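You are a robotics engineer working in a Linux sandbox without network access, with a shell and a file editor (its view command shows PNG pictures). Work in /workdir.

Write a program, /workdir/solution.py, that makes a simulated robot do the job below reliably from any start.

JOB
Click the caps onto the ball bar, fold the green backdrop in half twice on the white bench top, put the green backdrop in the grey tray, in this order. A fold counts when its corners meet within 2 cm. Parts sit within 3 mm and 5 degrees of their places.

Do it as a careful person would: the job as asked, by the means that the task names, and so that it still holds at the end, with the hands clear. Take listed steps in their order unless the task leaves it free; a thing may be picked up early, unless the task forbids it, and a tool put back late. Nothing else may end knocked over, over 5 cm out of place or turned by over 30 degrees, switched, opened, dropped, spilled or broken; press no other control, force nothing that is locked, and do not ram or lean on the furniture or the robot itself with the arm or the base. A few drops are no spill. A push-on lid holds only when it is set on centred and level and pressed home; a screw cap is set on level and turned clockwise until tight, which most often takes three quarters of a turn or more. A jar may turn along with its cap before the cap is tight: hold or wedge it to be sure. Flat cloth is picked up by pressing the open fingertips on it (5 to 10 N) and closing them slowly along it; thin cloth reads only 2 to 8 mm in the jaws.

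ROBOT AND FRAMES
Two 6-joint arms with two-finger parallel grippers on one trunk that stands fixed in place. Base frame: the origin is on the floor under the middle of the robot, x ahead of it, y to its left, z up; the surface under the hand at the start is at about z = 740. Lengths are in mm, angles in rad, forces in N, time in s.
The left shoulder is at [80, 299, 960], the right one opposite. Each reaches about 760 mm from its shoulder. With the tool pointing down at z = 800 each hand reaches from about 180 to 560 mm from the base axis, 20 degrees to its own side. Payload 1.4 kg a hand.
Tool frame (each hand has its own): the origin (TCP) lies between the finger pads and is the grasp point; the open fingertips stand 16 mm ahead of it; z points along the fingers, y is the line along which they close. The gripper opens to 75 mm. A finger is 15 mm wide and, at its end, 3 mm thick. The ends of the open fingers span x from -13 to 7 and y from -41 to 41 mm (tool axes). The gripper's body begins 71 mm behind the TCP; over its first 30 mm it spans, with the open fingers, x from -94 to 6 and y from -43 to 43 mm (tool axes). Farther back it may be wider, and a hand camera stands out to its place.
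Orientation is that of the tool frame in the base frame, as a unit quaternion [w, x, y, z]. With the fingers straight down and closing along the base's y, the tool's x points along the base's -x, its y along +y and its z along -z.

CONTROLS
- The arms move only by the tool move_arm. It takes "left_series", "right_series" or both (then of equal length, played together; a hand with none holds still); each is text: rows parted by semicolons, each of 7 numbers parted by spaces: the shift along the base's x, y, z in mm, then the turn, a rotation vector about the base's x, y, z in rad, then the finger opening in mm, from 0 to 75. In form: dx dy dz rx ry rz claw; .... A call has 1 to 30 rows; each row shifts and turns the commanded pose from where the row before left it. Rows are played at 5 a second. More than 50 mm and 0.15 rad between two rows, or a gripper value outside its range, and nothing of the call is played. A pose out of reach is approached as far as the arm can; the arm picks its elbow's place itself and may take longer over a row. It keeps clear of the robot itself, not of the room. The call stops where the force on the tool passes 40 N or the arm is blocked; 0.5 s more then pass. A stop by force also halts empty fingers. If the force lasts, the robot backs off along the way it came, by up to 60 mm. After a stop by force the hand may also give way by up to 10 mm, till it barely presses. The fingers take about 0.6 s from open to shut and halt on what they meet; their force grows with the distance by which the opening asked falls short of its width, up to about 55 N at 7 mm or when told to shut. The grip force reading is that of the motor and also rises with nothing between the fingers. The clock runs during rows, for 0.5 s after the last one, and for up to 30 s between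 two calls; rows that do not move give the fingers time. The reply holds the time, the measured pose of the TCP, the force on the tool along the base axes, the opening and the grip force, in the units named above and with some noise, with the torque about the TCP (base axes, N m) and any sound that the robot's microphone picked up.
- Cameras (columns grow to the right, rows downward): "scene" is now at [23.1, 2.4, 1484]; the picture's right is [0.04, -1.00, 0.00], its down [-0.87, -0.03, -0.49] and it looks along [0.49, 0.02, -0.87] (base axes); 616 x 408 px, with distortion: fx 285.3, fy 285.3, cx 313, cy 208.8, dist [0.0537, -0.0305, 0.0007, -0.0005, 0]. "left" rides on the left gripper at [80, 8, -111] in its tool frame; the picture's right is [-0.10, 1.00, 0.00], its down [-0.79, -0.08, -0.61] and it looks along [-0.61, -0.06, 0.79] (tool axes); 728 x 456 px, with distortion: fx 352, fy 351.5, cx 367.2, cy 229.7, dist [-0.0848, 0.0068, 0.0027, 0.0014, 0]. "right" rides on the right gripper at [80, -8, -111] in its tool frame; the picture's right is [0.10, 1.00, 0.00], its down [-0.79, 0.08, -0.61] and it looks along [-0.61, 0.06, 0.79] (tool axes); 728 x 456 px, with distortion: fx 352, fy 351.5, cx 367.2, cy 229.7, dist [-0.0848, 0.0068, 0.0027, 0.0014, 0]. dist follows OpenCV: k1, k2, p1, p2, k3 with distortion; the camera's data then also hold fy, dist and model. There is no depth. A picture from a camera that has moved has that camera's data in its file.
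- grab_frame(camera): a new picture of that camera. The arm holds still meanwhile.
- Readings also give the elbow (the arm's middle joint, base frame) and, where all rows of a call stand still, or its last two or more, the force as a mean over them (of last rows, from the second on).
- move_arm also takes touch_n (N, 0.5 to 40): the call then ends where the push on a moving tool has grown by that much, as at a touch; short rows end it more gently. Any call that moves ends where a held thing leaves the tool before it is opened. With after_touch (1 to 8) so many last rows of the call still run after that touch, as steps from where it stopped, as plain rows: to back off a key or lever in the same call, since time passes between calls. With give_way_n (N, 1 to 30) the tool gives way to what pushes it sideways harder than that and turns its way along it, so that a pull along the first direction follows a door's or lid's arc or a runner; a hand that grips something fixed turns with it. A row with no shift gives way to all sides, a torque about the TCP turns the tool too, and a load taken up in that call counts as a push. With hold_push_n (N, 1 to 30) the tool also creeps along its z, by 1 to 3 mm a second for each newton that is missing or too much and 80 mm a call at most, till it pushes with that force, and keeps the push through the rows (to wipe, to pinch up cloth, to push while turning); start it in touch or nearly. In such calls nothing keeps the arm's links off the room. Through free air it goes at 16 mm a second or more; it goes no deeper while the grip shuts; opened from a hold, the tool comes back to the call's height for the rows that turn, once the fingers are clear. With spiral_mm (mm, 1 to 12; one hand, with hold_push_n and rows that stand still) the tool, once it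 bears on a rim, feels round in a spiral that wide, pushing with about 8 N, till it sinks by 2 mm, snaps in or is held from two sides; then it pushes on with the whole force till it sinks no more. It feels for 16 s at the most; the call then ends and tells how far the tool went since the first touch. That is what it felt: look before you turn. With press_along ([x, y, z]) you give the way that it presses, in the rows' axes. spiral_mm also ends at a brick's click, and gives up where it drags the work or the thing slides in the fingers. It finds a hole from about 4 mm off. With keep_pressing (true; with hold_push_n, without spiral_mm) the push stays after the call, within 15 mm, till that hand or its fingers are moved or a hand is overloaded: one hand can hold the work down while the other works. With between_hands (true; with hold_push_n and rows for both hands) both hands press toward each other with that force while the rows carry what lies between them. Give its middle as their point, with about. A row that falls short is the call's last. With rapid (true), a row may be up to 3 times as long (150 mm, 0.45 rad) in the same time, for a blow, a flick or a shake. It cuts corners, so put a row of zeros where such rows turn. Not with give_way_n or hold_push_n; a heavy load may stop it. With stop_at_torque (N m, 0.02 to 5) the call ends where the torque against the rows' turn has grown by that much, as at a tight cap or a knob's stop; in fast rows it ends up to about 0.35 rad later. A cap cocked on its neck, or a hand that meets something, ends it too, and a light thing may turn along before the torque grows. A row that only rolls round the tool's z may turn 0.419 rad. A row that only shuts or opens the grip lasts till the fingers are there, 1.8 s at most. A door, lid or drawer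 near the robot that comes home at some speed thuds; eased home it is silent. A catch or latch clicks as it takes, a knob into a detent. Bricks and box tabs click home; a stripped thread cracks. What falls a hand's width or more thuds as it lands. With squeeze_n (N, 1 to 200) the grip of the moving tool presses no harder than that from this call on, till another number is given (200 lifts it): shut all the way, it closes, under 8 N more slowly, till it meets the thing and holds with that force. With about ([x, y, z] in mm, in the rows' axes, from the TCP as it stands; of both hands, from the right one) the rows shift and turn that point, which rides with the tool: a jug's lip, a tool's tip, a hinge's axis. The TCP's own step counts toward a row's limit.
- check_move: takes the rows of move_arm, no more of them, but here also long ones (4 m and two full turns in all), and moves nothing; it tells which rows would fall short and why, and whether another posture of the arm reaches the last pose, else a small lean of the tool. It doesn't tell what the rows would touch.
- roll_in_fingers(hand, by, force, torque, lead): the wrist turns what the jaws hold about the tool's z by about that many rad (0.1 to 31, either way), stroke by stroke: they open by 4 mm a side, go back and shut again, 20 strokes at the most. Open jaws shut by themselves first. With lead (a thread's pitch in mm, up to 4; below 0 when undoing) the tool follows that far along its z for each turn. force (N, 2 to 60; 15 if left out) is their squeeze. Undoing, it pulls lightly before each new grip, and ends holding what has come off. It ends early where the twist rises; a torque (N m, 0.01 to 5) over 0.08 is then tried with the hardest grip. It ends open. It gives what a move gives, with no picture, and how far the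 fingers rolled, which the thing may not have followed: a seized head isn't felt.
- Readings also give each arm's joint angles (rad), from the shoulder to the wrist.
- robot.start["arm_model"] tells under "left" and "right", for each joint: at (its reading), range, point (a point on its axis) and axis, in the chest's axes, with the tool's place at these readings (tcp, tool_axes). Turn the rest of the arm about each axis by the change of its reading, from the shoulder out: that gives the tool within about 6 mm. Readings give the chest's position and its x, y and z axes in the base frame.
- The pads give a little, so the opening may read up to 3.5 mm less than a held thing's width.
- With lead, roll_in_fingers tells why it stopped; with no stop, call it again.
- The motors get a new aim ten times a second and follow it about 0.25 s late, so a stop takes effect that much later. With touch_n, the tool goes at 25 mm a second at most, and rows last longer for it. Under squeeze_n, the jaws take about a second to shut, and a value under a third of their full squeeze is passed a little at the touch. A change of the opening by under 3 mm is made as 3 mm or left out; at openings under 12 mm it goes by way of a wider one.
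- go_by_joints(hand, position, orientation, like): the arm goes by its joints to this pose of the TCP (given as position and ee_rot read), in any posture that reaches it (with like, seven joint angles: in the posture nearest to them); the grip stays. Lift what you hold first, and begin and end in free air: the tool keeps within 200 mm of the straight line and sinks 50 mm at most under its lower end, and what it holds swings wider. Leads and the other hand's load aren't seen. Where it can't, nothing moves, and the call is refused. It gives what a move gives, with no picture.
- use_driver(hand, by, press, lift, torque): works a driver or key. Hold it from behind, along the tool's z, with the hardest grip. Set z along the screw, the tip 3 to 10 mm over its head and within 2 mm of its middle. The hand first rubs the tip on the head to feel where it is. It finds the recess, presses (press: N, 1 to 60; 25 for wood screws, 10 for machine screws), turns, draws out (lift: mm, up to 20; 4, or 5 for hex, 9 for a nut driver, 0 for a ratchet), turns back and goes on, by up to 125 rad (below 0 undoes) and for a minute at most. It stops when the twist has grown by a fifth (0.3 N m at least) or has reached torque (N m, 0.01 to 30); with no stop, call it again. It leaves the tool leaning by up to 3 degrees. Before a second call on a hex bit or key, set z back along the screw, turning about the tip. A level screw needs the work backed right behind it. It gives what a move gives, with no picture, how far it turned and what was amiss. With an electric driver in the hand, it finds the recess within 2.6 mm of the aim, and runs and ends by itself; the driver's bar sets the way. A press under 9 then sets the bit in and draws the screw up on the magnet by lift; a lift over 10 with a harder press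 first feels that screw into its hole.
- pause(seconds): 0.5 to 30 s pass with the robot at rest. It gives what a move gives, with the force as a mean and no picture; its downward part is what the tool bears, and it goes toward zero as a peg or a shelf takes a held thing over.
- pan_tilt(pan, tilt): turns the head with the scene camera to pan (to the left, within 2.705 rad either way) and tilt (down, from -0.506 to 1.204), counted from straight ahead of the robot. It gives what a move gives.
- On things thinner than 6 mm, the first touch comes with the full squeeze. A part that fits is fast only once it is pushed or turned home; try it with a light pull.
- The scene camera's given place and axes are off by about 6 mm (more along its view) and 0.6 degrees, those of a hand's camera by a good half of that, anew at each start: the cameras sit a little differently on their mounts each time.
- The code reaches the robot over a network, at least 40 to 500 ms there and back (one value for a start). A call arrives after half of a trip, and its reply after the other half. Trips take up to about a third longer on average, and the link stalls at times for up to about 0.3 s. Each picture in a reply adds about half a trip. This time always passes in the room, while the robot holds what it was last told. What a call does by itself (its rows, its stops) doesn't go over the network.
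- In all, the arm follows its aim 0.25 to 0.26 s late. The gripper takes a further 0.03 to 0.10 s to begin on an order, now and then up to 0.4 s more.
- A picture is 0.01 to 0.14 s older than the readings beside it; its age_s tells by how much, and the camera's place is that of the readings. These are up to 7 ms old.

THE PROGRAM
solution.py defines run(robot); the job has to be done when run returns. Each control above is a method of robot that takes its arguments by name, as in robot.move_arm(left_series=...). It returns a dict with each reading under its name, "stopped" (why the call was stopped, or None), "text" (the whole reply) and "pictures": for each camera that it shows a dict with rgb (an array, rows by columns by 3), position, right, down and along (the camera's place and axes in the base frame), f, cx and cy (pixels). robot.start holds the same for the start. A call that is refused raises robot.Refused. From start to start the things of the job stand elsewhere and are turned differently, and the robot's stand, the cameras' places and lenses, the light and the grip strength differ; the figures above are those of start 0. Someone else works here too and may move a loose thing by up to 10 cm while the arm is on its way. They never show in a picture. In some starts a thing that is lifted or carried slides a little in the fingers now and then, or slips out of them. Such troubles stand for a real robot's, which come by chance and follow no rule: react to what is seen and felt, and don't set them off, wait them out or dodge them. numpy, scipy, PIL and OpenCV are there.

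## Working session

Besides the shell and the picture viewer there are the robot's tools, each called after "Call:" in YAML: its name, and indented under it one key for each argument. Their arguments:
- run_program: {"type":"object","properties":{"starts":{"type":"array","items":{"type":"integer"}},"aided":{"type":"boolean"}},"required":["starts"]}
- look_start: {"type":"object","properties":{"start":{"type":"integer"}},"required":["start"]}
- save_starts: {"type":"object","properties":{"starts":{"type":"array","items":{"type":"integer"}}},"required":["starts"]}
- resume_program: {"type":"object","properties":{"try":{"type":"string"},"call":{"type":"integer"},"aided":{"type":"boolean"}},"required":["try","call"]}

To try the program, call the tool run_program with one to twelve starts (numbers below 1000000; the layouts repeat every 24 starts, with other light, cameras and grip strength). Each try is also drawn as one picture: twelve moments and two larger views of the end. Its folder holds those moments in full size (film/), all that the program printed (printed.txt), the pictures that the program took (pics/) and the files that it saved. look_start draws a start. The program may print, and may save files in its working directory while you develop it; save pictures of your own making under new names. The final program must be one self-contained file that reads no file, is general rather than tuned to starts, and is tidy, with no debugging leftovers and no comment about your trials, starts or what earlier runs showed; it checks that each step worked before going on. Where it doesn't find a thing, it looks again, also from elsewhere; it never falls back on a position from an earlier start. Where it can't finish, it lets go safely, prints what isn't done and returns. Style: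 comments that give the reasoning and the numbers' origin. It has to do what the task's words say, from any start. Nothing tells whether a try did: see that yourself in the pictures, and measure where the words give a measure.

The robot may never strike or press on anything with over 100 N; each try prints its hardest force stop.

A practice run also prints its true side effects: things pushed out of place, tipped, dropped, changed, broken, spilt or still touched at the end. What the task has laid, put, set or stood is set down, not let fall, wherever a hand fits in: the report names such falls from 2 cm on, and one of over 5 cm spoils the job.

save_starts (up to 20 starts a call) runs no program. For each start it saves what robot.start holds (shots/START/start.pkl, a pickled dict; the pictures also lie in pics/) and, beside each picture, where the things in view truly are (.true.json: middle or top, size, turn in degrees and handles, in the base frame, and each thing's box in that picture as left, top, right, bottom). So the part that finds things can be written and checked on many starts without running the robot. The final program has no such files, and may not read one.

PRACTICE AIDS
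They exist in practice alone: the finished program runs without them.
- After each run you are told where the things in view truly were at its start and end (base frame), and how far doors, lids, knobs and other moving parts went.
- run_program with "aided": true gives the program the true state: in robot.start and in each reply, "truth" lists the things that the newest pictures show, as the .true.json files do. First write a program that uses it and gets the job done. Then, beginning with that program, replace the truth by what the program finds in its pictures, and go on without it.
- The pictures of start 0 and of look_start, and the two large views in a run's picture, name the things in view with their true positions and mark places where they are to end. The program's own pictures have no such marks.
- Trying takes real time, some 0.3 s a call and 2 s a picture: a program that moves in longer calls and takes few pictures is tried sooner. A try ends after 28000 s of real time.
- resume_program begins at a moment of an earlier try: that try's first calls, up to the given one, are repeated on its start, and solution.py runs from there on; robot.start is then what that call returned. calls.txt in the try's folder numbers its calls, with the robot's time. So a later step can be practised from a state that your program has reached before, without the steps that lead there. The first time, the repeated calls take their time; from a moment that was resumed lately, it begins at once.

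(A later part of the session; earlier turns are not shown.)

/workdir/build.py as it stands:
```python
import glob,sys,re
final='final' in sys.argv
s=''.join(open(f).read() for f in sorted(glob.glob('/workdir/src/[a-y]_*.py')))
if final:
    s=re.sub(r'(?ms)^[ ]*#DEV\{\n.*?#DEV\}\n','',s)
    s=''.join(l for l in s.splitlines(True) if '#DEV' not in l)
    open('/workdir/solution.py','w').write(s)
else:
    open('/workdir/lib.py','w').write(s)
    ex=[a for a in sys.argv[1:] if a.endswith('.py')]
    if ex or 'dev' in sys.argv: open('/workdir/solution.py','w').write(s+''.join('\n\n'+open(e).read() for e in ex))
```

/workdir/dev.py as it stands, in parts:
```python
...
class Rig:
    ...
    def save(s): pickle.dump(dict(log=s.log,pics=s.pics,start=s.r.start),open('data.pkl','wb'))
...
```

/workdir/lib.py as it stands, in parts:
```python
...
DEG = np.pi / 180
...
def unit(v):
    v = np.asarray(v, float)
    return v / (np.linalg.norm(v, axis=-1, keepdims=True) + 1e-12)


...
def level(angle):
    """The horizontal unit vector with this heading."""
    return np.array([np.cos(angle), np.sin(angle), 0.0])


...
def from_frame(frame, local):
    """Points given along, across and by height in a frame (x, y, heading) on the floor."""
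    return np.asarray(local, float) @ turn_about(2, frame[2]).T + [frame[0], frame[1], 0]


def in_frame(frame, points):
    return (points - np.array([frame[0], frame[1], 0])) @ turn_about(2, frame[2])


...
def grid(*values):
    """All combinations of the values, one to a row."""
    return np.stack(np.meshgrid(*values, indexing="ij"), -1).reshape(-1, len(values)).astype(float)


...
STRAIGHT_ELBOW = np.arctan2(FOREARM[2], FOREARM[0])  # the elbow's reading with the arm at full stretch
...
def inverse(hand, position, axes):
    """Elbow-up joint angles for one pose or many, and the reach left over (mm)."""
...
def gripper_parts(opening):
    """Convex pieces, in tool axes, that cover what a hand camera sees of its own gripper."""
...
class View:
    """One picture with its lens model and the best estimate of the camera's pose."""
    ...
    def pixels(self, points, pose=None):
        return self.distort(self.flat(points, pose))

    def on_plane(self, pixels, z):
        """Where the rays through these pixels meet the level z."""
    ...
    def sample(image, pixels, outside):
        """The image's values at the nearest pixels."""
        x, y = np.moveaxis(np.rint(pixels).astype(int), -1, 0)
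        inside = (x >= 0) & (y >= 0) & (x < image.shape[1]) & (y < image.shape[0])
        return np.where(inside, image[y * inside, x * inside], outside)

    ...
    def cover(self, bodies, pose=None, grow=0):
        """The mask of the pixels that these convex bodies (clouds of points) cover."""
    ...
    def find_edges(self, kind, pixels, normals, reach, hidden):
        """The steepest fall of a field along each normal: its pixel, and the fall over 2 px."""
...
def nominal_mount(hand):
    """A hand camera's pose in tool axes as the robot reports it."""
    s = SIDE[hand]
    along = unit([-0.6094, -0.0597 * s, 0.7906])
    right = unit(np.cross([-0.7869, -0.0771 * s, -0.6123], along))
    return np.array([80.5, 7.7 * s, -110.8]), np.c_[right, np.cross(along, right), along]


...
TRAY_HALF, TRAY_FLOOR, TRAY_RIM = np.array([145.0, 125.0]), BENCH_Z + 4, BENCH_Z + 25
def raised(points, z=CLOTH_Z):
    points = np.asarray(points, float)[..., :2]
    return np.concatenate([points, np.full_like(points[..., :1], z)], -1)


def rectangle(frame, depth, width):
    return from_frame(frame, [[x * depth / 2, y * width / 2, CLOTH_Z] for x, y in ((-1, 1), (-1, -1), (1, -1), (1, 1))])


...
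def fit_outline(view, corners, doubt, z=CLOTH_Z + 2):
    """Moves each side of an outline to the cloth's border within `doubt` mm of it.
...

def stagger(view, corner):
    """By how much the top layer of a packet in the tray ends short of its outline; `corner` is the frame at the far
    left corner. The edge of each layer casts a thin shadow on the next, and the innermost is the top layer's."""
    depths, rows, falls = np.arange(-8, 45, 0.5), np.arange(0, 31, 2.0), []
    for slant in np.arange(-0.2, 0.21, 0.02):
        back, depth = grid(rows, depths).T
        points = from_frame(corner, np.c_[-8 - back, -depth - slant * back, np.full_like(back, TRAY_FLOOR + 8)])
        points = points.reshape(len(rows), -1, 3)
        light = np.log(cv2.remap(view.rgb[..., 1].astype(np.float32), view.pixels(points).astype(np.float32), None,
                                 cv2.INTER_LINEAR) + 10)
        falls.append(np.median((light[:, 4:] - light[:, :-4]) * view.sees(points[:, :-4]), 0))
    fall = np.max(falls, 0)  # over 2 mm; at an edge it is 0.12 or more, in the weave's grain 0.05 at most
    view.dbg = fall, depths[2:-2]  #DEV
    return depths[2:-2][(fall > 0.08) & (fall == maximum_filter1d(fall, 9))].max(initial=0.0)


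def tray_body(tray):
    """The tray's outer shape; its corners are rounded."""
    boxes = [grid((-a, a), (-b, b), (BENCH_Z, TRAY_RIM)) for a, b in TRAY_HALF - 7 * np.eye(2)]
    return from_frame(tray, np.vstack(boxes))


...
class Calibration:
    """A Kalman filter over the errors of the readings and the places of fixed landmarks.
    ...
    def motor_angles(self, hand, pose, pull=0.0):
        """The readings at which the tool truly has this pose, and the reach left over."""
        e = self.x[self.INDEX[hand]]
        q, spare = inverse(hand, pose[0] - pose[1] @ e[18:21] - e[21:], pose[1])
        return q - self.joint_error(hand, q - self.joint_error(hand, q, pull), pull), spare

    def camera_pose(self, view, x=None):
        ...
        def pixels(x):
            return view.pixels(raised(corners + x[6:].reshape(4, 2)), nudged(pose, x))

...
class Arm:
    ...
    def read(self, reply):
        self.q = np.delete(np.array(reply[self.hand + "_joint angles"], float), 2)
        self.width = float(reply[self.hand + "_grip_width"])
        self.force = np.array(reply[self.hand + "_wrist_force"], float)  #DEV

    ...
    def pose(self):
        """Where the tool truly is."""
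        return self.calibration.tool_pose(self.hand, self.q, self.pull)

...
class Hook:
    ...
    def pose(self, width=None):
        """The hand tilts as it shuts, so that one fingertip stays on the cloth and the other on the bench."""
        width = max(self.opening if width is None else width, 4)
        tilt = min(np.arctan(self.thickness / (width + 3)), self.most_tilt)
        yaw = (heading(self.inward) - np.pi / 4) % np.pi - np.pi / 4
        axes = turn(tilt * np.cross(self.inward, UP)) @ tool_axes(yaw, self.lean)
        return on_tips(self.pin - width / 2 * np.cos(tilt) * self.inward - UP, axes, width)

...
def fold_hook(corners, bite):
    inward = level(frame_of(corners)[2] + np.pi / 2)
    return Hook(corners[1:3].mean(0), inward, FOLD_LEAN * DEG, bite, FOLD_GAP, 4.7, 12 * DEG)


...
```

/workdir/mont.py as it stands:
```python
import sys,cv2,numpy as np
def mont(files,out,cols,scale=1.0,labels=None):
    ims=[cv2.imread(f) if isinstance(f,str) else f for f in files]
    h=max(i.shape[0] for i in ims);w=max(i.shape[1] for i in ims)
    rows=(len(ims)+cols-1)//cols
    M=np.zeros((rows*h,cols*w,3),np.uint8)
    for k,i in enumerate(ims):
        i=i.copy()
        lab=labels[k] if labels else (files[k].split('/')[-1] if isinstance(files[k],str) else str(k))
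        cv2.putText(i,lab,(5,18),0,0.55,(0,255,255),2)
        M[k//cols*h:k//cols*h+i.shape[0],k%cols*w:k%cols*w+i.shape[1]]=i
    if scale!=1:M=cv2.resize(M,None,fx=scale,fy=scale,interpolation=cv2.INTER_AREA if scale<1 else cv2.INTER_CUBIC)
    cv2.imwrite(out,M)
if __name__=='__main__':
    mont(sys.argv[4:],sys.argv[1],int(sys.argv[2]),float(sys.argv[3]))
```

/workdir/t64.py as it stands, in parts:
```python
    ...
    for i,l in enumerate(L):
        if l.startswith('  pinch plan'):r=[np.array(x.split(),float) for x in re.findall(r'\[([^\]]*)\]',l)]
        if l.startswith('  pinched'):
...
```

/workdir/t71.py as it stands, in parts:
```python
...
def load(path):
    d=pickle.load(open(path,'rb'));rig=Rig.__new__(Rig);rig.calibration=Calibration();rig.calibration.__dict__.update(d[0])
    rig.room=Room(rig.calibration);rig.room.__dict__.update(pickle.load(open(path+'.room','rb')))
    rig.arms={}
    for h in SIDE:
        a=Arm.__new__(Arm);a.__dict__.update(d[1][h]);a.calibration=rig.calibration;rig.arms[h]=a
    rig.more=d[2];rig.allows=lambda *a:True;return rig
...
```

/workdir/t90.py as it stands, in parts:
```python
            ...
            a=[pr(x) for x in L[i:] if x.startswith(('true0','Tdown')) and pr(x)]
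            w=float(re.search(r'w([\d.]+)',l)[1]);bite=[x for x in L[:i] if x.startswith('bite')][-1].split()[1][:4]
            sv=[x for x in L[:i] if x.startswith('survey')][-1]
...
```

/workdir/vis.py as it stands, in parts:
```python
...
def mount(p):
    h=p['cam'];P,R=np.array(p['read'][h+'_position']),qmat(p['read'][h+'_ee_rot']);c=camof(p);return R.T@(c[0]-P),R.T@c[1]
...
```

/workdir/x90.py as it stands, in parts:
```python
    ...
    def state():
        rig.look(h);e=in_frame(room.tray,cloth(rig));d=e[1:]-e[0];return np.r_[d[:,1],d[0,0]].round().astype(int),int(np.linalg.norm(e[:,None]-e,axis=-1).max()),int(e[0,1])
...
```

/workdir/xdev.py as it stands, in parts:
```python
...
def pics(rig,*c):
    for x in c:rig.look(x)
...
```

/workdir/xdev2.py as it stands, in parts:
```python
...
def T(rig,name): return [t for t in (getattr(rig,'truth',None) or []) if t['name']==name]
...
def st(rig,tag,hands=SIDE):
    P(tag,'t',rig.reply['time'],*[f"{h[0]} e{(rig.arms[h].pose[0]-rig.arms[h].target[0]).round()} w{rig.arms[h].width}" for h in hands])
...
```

View /workdir/v/a.png

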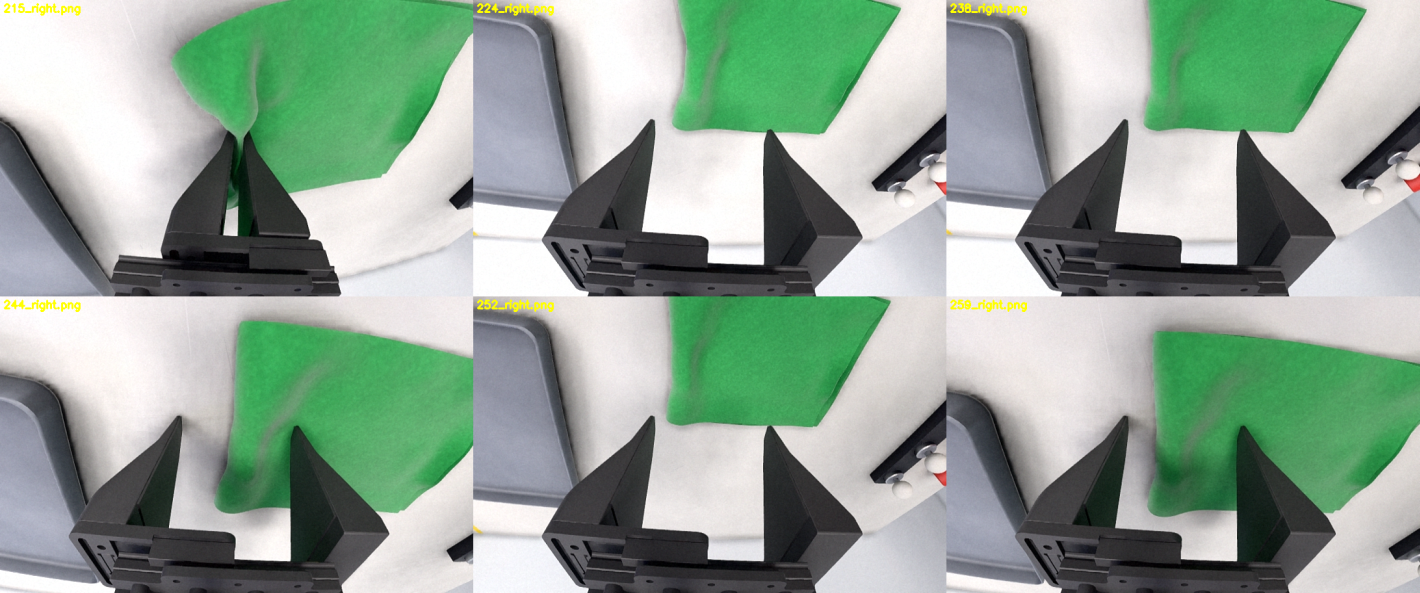

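```bash
cd /workdir && sed -n '/def as_view/,/def look/p' src/c_motion.py; sed -n '/^def track_bar/,/^def /p' src/*.py | head -30; grep -n "survey 2[0-9][0-9]\|survey 3[0-9][0-9]" -B3 runs/221_start18/log.txt | cut -c1-140 | grep -v "^--" | head -50; cat > t92.py <<'EOF'
import pickle,numpy as np,glob
from lib import *
np.set_printoptions(precision=2,suppress=True,linewidth=200)
for k in range(3,13):
    d=pickle.load(open(f'runs/221_start18/state{k}.pkl','rb'));c=d[0]
    if k==3:print([ (a,type(b).__name__) for a,b in c.items()]);print(d[1]['right'].keys())
    x=c['x'] if 'x' in c else None
    print(k,np.degrees(x[24:30]),x[45:48],np.degrees(x[51:54]),x[48:51],c['mount']['right'][0])
EOF
python3 build.py; python3 t92.py
```

```text
    def as_view(self, camera, picture):
        view = View(camera, picture)
        if camera in SIDE:
            arm = self.arms[camera]
            offset, facing = nominal_mount(camera)
            axes = view.read_pose[1] @ facing.T  # the camera's data have more digits than the readings
            view.q, view.pull = inverse(camera, view.read_pose[0] - axes @ offset, axes)[0], arm.pull
            view.hidden = view.cover(gripper_parts(arm.width), self.calibration.mount[camera], 4)
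        view.pose = self.calibration.camera_pose(view)
        return view

    def look(self, camera):
def track_bar(rig, view, unsure=()):
    """Learns from the bar in a view. If it is not where it was, finds it anew. True if it was seen."""
    calibration, capped = rig.calibration, rig.room.capped
    if calibration.see_bar(view, capped, unsure):
        return True
    found = find_bar(view)
    if found is None:
        return False
    state, cov = calibration.x.copy(), calibration.cov.copy()
    calibration.set_landmark("bar", found, [12, 12, 3 * DEG])
    if calibration.see_bar(view, capped, unsure):
        return True
    calibration.x, calibration.cov = state, cov
    return False


def calibrate(rig, hand, target, learn, count, ranges, turns=np.inf):
32-  turn x-15 y-252 rot3 [[488, 200], [446, -80]] [0, -3, 2] [6, 8, 11] top 941.0
33-  down [15, 18, 20, 26] [490, 206, 741] [[-19, -71, 31], [-16, -61, 45], [0, -3, 2]] MAX 79 top 786.0
34-  tray scene [ 555.2 -235.4   -5.2] (87, 88, 99)
35:survey 224.2 2 [411.2 113.   -0.8] [155.1 193.1] 0.93
36-  true3 [490, 206, 741] [[-6, -8, 18], [-4, -3, 6], [0, -3, 2]] MAX 20 top 770.0
37-  press right [-2.5 -1.1 -3.7] [-0.4  0.1  0.2] 10.3
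38-  tray scene [ 555.3 -235.3   -5.2] (88, 88, 99)
39:survey 244.9 2 [415.5 104.6  -4.6] [155.4 193.2] 0.94
40-  true2 [501, 192, 741] [[-5, -4, 8], [-4, -2, 5], [0, -3, 2]] MAX 10 top 757.0
41-  press right [ 0.3 -1.1 -2.4] [-0.   0.2 -0.1] 11.5
42-  tray scene [ 555.3 -235.3   -5.2] (87, 88, 99)
43:survey 265.1 2 [428.7  92.5  -2.2] [155.5 192.6] 0.93
44-  true1 [510, 182, 741] [[-4, -4, 8], [-3, -2, 5], [1, -2, 2]] MAX 9 top 757.0
45-  press right [-0.7 -1.7 -1.5] [-0.2  0.6  0.3] 10.1
46-  tray scene [ 555.3 -235.3   -5.2] (87, 88, 99)
47:survey 285.3 2 [443.9  82.1  -1.3] [155.7 192.7] 0.93
52-  bite 53.79209991894563 31
53-  slung w5.0 [513, 184, 741] [[-2, -12, 8], [-3, -4, 5], [1, -2, 2]] MAX 14 top 770.0
54-  tray scene [ 555.3 -235.2   -5.2] (87, 88, 99)
55:survey 307.7 2 [442.4 104.    6.1] [153.7 189.2] 0.91
59-  REPLY 319.3 ['stopped in row 5 (right hand): the force on the tool passed its limit at 40 N (the readings are from after the stop); the
60-STOPPED stopped in row 5 (right hand): the force on the tool passed its limit at 40 N (the readings are from after the stop); the command
61-  tray scene [ 555.4 -235.2   -5.2] (88, 88, 99)
62:survey 325.7 2 [442.  104.1   5.7] [154.6 189. ] 0.93
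65-  sides right {1} [  0.    0.    1.2 -11.4   1.5 -16.    0.    0. ] ['', '', '', [0, 1]]
66-  press right [-6.  -3.3  3.4] [-1.   1.   0.4] 16.7
67-  tray scene [ 555.4 -235.1   -5.2] (87, 88, 99)
68:survey 344.1 2 [440.2 102.6   4.5] [154.6 190. ] 0.93
75-  REPLY 363.6 ['stopped in row 7 (right hand): the force on the tool passed its limit at 40 N (the readings are from after the stop); the
76-STOPPED stopped in row 7 (right hand): the force on the tool passed its limit at 40 N (the readings are from after the stop); the command
77-  tray scene [ 555.4 -235.1   -5.2] (88, 88, 99)
78:survey 370.3 2 [441.3 105.5   4.3] [154.7 189.9] 0.94
84-  bite 54.66832155773976 31
85-  press right [4.7 4.5 3.3] [ 1.8 -3.1  0.2] 16.2
86-  tray scene [ 555.3 -235.1   -5.2] (88, 88, 99)
87:survey 396.8 2 [436.  100.6   2. ] [154.8 191.1] 0.93
[('x', 'ndarray'), ('cov', 'ndarray'), ('mount', 'dict')]
dict_keys(['hand', 'q', 'width', 'force', 'goal', 'lead', 'told', 'adrift', 'opening'])
3 [-1.12 -0.65  0.7  -4.31 -2.52  1.22] [-16.93  -0.63  -0.43] [-0.29 -0.43 -0.34] [-2.18  1.49  1.19] [  81.57   -7.71 -107.51]
4 [-1.12 -0.65  0.7  -4.31 -2.52  1.22] [-16.93  -0.61  -0.43] [-0.29 -0.42 -0.34] [-2.21  1.5   1.29] [  81.57   -7.71 -107.51]
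5 [-1.12 -0.65  0.7  -4.31 -2.52  1.22] [-16.94  -0.6   -0.43] [-0.28 -0.42 -0.35] [-2.23  1.51  1.39] [  81.57   -7.71 -107.51]
6 [-1.12 -0.65  0.7  -4.31 -2.52  1.22] [-16.94  -0.58  -0.44] [-0.28 -0.42 -0.35] [-2.27  1.52  1.49] [  81.57   -7.71 -107.51]
7 [-1.12 -0.65  0.7  -4.31 -2.52  1.22] [-16.94  -0.57  -0.44] [-0.28 -0.42 -0.35] [-2.31  1.53  1.59] [  81.57   -7.71 -107.51]
8 [-1.12 -0.65  0.7  -4.31 -2.52  1.22] [-16.94  -0.55  -0.44] [-0.28 -0.42 -0.35] [-2.36  1.53  1.68] [  81.57   -7.71 -107.51]
9 [-1.12 -0.65  0.7  -4.31 -2.52  1.22] [-16.94  -0.54  -0.44] [-0.28 -0.42 -0.36] [-2.39  1.54  1.77] [  81.57   -7.71 -107.51]
10 [-1.12 -0.65  0.7  -4.31 -2.52  1.22] [-16.95  -0.53  -0.45] [-0.28 -0.42 -0.36] [-2.42  1.55  1.85] [  81.57   -7.71 -107.51]
11 [-1.12 -0.65  0.7  -4.31 -2.52  1.22] [-16.95  -0.52  -0.45] [-0.28 -0.41 -0.36] [-2.45  1.54  1.91] [  81.57   -7.71 -107.51]
12 [-1.12 -0.65  0.7  -4.31 -2.52  1.22] [-16.95  -0.51  -0.45] [-0.28 -0.41 -0.36] [-2.47  1.54  1.96] [  81.57   -7.71 -107.51]
```

```bash
cd /workdir && cat > t92.py <<'EOF'
import pickle,numpy as np,glob,json
from lib import *
from PIL import Image
np.set_printoptions(precision=1,suppress=True,linewidth=200)
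d=pickle.load(open('runs/221_start18/state8.pkl','rb'));cal=Calibration();cal.__dict__.update(d[0]);T=[]
for n in (207,224,238,252):
    f=f'runs/221_start18/pics/{n}_right.png';p=json.load(open(f[:-3]+'json'));p['rgb']=np.array(Image.open(f).convert('RGB'));v=View('right',p)
    offset,facing=nominal_mount('right');axes=v.read_pose[1]@facing.T
    v.q,v.pull=inverse('right',v.read_pose[0]-axes@offset,axes)[0],np.zeros(6)
    v.hidden=v.cover(gripper_parts(73),cal.mount['right'],4);v.pose=cal.camera_pose(v)
    c=rectangle(np.array([442,104,5.9*DEG]) if n>207 else np.array([443.9,82.1,-1.3*DEG]),154,189);c=raised(c)
    o,seen=fit_outline(v,c,20);print(n,p['age_s'],v.read_pose[0],seen,(o-c)[:,:2].ravel())
    im=v.rgb.copy()
    for cc,col in((c,(255,0,0)),(o,(0,0,255))):
        cv2.polylines(im,[v.pixels(np.linspace(cc,np.roll(cc,-1,0),10).transpose(1,0,2).reshape(-1,3)).astype(np.int32)],True,col,1)
    T.append(im[:300])
Image.fromarray(np.vstack([np.hstack(T[:2]),np.hstack(T[2:])])).save('v/a.png')
EOF
python3 t92.py
```

```text
207 0.044 [356.2 -11.  939.6] {0, 1, 2, 3} [ 0.1  7.5  0.5  0.7  3.8 -2.8 -1.1  2.1]
224 0.033 [351.   -4.7 932.7] {1} [  0.    0.    0.6  -5.3   2.9 -27.6   0.    0. ]
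238 0.041 [349.5  -2.1 943.7] {1} [  0.    0.    0.9  -8.5   1.8 -17.6   0.    0. ]
252 0.013 [346.6   0.1 935.9] set() [0. 0. 0. 0. 0. 0. 0. 0.]
```

View /workdir/v/a.png

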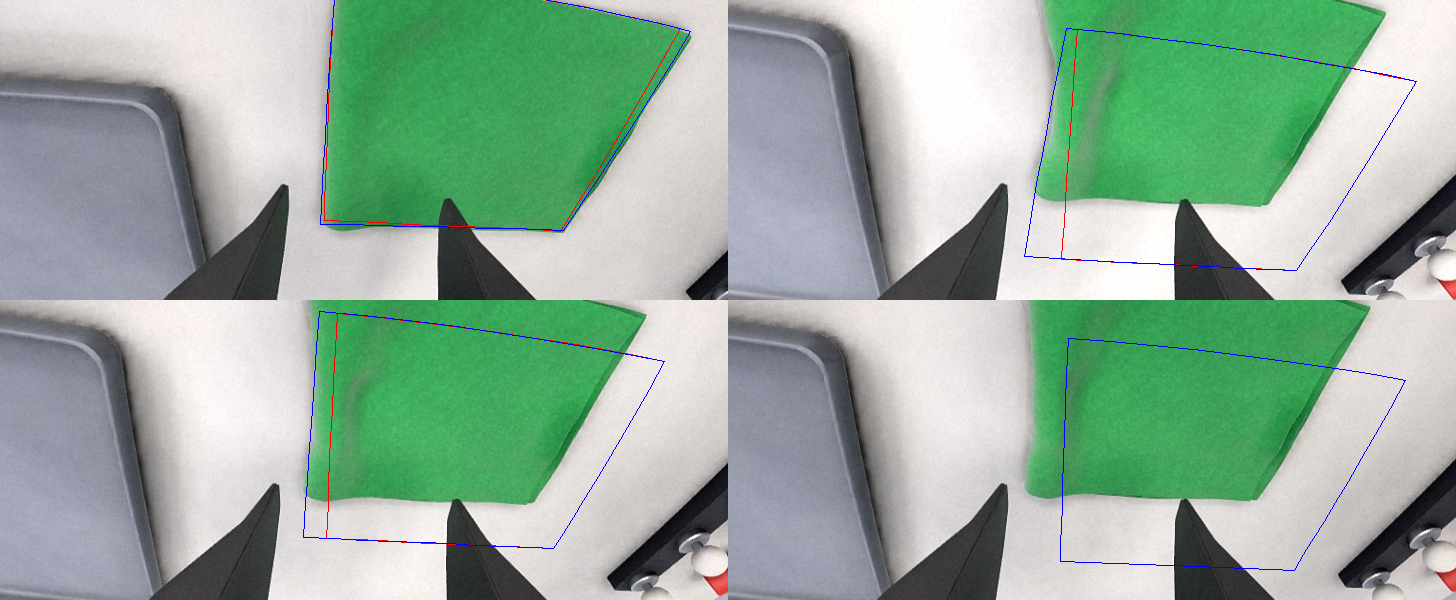

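```bash
cd /workdir && ls runs/221_start18/film; awk '$2>299 && $2<326' runs/221_start18/calls.txt | tr '\n' ';'; for n in 207 224 238 252; do python3 -c "
import json;p=json.load(open('runs/221_start18/pics/${n}_right.json'));print(p['position'],p['along'],p['right'])"; done; python3 mont.py v/a.png 2 0.8 $(ls runs/221_start18/film/*.png | sed -n '8,11p')
```

```text
00_0s.png
01_43s.png
02_86s.png
03_119s.png
04_160s.png
05_215s.png
06_279s.png
07_344s.png
08_397s.png
09_434s.png
10_505s.png
11_546s.png
188 300.2 s move_arm;189 300.3 s grab_frame;190 301.5 s move_arm;191 303.7 s move_arm;192 303.8 s check_move;193 307.7 s move_arm;194 307.8 s grab_frame;195 308.1 s check_move;196 312.5 s move_arm;197 312.6 s grab_frame;198 314.8 s move_arm;199 315.8 s move_arm;200 316.8 s move_arm;201 317.8 s move_arm;202 319.3 s move_arm;203 320.1 s go_by_joints;204 321.2 s move_arm;205 321.4 s check_move;206 325.7 s move_arm;207 325.8 s grab_frame;[356.2, -11.0, 939.6] [0.6498, 0.0648, -0.7573] [-0.119, 0.9928, -0.0173]
[351.0, -4.7, 932.7] [0.6048, 0.1195, -0.7874] [-0.2427, 0.9693, -0.0393]
[349.5, -2.1, 943.7] [0.626, 0.1355, -0.7679] [-0.2394, 0.9706, -0.024]
[346.6, 0.1, 935.9] [0.6041, 0.1035, -0.7902] [-0.2218, 0.9742, -0.0418]
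```

View /workdir/v/a.png

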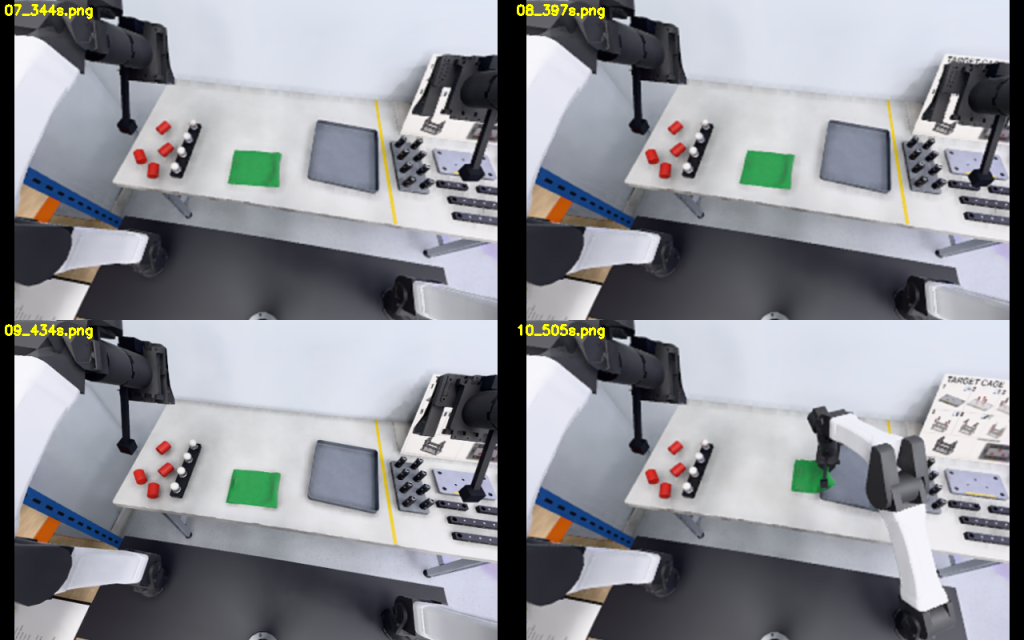

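```bash
cd /workdir && cat > t93.py <<'EOF'
import glob,re,numpy as np,pickle
from lib import *
rows=[]
for d in sorted(glob.glob('runs/2[012][0-9]_*')):
    if int(d[5:8])<202 or int(d[5:8])==205:continue
    try:L=[l.strip() for l in open(d+'/log.txt')]
    except:continue
    for i,l in enumerate(L):
        if l.startswith('slung'):
            w=float(re.search(r'w([\d.]+)',l)[1])
            sv=[x for x in L[:i] if x.startswith('survey')][-1]
            fr=np.array(re.search(r'\[([^\]]*)\]',sv)[1].split(),float)*[1,1,DEG]
            c=raised(rectangle(fr,155,193));cal=Calibration();st=sorted(glob.glob(d+'/state?.pkl'))
            if not st:break
            cal.__dict__.update(pickle.load(open(st[-1],'rb'))[0])
            q,sp=cal.motor_angles('right',fold_hook(c,54).pose())
            rows.append((float(sp),w,d[5:].replace('_start','/'),q[2],fr[0],fr[1]));break
rows.sort();a=np.array([r[:2] for r in rows])
for lo,hi in((-99,5),(5,15),(15,25),(25,40),(40,60),(60,999)):
    k=(a[:,0]>=lo)&(a[:,0]<hi);print(lo,hi,k.sum(),(a[k,1]<5.75).sum(),(a[k,1]<6.6).sum())
for r in rows[:14]:print([round(float(x),2) if not isinstance(x,str) else x for x in r])
print([(r[2],round(r[0])) for r in rows if r[1]<5.75],STRAIGHT_ELBOW)
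EOF
python3 t93.py
```

```text
-99 5 1 1 1
5 15 0 0 0
15 25 1 1 1
25 40 4 2 3
40 60 16 2 5
60 999 90 13 19
[-4.06, 4.0, '221/2', 0.22, 501.9, 29.1]
[23.54, 5.0, '221/18', 0.83, 443.9, 82.1]
[25.31, 8.1, '204/66', 0.86, 432.9, 85.7]
[26.26, 5.1, '207/114', 0.87, 431.5, 94.3]
[36.9, 3.3, '220/18', 0.99, 428.6, 78.0]
[37.23, 5.9, '202/45', 0.99, 490.2, -8.6]
[45.62, 3.9, '219/18', 1.07, 429.9, 74.8]
[46.11, 6.0, '206/90', 1.08, 411.6, 89.2]
[46.35, 7.8, '219/42', 1.08, 430.5, 82.4]
[47.57, 8.6, '220/66', 1.09, 423.1, 70.1]
[49.2, 8.4, '204/69', 1.11, 476.9, 2.7]
[49.7, 9.2, '203/51', 1.11, 438.6, 69.2]
[50.2, 8.4, '207/99', 1.11, 436.8, 79.8]
[52.14, 8.0, '202/46', 1.13, 477.7, -11.5]
[('221/2', -4), ('221/18', 24), ('207/114', 26), ('220/18', 37), ('219/18', 46), ('207/105', 58), ('209/144', 67), ('220/22', 73), ('204/70', 75), ('221/15', 75), ('220/38', 79), ('220/63', 88), ('204/57', 93), ('206/91', 93), ('202/40', 96), ('219/15', 99), ('209/173', 101), ('220/20', 104), ('206/92', 106)] 0.2401710078601731
```

```bash
cd /workdir && python3 - <<'EOF'
s=open('src/b_vision.py').read()
a=s.index("def stagger(view, corner):");b=s.index("def tray_body(tray):")
s=s[:a]+'''def layer_ends(view, corner):
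    """Where the longest layer and the top layer of a packet in the tray end, near its far left corner: two values
    of y in `corner`, a frame there. Each layer's edge casts a thin shadow on the next; the top one's is innermost."""
    ends, backs = np.arange(-50, 20, 0.5), np.arange(0, 31, 2.0)
    back, end = np.meshgrid(backs, ends, indexing="ij")
    falls, covered = [], []
    for slant in np.arange(-0.2, 0.21, 0.02):
        points = from_frame(corner, np.stack([-8 - back, end + slant * back, 0 * back + TRAY_FLOOR + 7], -1))
        pixels = view.pixels(points).astype(np.float32)
        light = np.log(cv2.remap(view.rgb[..., 1].astype(np.float32), pixels, None, cv2.INTER_LINEAR) + 10)
        green = view.sample(view.green, pixels, False)
        falls.append(np.median((light[:, :-4] - light[:, 4:]) * green[:, 4:], 0))
        covered.append(green.mean(0) > 0.5)
    outer = ends[covered[len(covered) // 2]].max(initial=ends[0])
    fall = np.max(falls, 0)  # over 2 mm; at an edge it is 0.12 or more, in the weave's grain 0.05 at most
    return outer, ends[2:-2][(fall > 0.08) & (fall == maximum_filter1d(fall, 9))].min(initial=outer)


'''+s[b:]
open('src/b_vision.py','w').write(s)
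EOF
python3 build.py; cat > t91.py <<'EOF'
import glob,json,re,sys,pickle
from PIL import Image
from lib import *
for d in sorted(glob.glob('runs/22[01]_*')):
    L=open(d+'/log.txt').read().splitlines()
    k=[i for i,x in enumerate(L) if x.strip().startswith(('above [','stagger')) and 'MAX' in x]
    if not k:continue
    l=L[k[-1]];pics=sorted(glob.glob(d+'/pics/*right.png'));f=pics[-7] if '220' in d[:9] else pics[-1]
    st=sorted(glob.glob(d+'/state*.pkl'),key=lambda s:int(re.search(r'state(\d+)',s)[1]))[-1]
    cal=Calibration();cal.__dict__.update(pickle.load(open(st,'rb'))[0]);tray=pickle.load(open(st+'.room','rb'))['tray']
    p=json.load(open(f[:-3]+'json'));p['rgb']=np.array(Image.open(f).convert('RGB'));v=View('right',p)
    offset,facing=nominal_mount('right');axes=v.read_pose[1]@facing.T
    v.q,v.pull=inverse('right',v.read_pose[0]-axes@offset,axes)[0],np.zeros(6)
    v.hidden=v.cover(gripper_parts(75),cal.mount['right'],4);v.pose=cal.camera_pose(v)
    wh=[x for x in L[:k[-1]] if x.strip().startswith('where')][-1]
    corners=raised(from_frame(tray,raised(np.array(re.search(r'\[(.*)\]',wh)[1].split(),float).reshape(4,2))))
    pr=lambda l:(lambda m:(np.array(eval(m[1]),float),np.array(eval(m[2]))))(re.search(r'(\[\d+, -?\d+, \d+\]) (\[\[.*\]\]) MAX',l))
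    c0,rel=pr(l);later=[pr(x)[0] for x in L[k[-1]+1:] if 'MAX' in x];left=level(tray[2]+np.pi/2)
    tg=max((c-c0)@left for c in later)-max(0,*rel[:,1])
    x,y,_=in_frame(tray,corners[3]);o,t=layer_ends(v,np.r_[corners[3][:2],tray[2]])
    rim=from_frame(tray,grid(x-np.arange(0,31,3),[125],[TRAY_RIM]));px=v.pixels(rim)
    fo,stg=v.find_edges('dark',px,unit(v.pixels(rim+left)-px),20,v.hidden);wall=np.median(in_frame(tray,v.on_plane(fo,TRAY_RIM))[:,1])
    print(d[5:],'true',max(0,*rel[:,1])-rel[0,1],'got',o-t,'| true gap %.0f scene %.0f hand %.0f both %.0f'%(tg,122-y-tg,122-y-o-tg,wall-3-y-o-tg),np.median(stg).round(2))
EOF
python3 t91.py
```

```text
220_start14 true 11 got 9.0 | true gap 25 scene 6 hand 10 both 2 0.13
220_start15 true 7 got 6.5 | true gap 39 scene 4 hand 6 both -1 0.13
220_start18 true 13 got 10.5 | true gap 52 scene 2 hand 6 both -0 0.17
220_start20 true 24 got 19.0 | true gap 33 scene 3 hand 7 both 4 0.14
220_start22 true 17 got 0.0 | true gap 62 scene 2 hand 52 both 42 0.17
220_start38 true 11 got 10.0 | true gap 61 scene 1 hand 9 both -1 0.13
220_start39 true 9 got 6.5 | true gap 29 scene 4 hand 7 both 1 0.13
220_start42 true 12 got 11.5 | true gap 43 scene 4 hand 3 both -2 0.12
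220_start5 true 7 got 5.5 | true gap 33 scene 3 hand 9 both 5 0.12
220_start63 true 10 got 8.0 | true gap 41 scene 3 hand 9 both 1 0.19
220_start66 true 10 got 9.0 | true gap 55 scene 4 hand 8 both -3 0.12
220_start9 true 11 got 10.0 | true gap 35 scene 4 hand 4 both -1 0.12
221_start12 true 16 got 14.5 | true gap 18 scene 1 hand 6 both -1 0.1
221_start14 true 16 got 15.5 | true gap 24 scene 1 hand 4 both -1 0.09
221_start15 true 23 got 20.5 | true gap 22 scene 2 hand 4 both 1 0.09
221_start18 true 25 got 25.5 | true gap 34 scene 2 hand 0 both -3 0.09
221_start2 true 15 got 14.0 | true gap 0 scene 47 hand 46 both 45 0.09
221_start20 true 23 got 20.5 | true gap -2 scene 26 hand 27 both 23 0.09
221_start22 true 9 got 10.0 | true gap -1 scene 44 hand 42 both 36 0.11
221_start3 true 5 got 7.0 | true gap -2 scene 46 hand 46 both 40 0.11
221_start9 true 9 got 8.0 | true gap -2 scene 34 hand 32 both 29 0.08
```

```bash
cd /workdir && ls src && wc -l src/* && grep -n "stagger\|layer_ends\|fold_hook\|def stow\|def square_up\|FOLD_LEAN" src/*.py
```

```text
a_base.py
b_vision.py
b_zroom.py
c_motion.py
d_caps.py
e_cloth.py
f_main.py
   166 src/a_base.py
   743 src/b_vision.py
   122 src/b_zroom.py
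   426 src/c_motion.py
   445 src/d_caps.py
   651 src/e_cloth.py
    25 src/f_main.py
  2578 total
src/b_vision.py:486:def layer_ends(view, corner):
src/e_cloth.py:457:FOLD_LEAN = 5  # degrees forward, at the least
src/e_cloth.py:484:def fold_hook(corners, bite):
src/e_cloth.py:486:    return Hook(corners[1:3].mean(0), inward, FOLD_LEAN * DEG, bite, FOLD_GAP, 4.7, 12 * DEG)
src/e_cloth.py:489:def stow_way(rig, pin, yaw, lane):
src/e_cloth.py:498:        angles = grid(np.arange(FOLD_LEAN, 35, 2), np.arange(most, -1, -4))  # lean and tilt, in degrees
src/e_cloth.py:517:def stow(rig, corners, attempt):
src/e_cloth.py:525:    rig.travel(FOLD_HAND, shifted(fold_hook(corners, bite).pose(), 80 * UP), bite + FOLD_GAP)
src/e_cloth.py:528:    hook = fold_hook(corners, bite)
src/e_cloth.py:542:def square_up(rig, corners):
src/e_cloth.py:554:    out = stagger(view, np.r_[outline[3][:2], heading(outline[3] - outline[0])]) if {FAR, LEFT} <= seen else 0
src/e_cloth.py:558:    meet(rig, f"  stagger {out} {seen} gap{122 - y:.0f}")  #DEV
```

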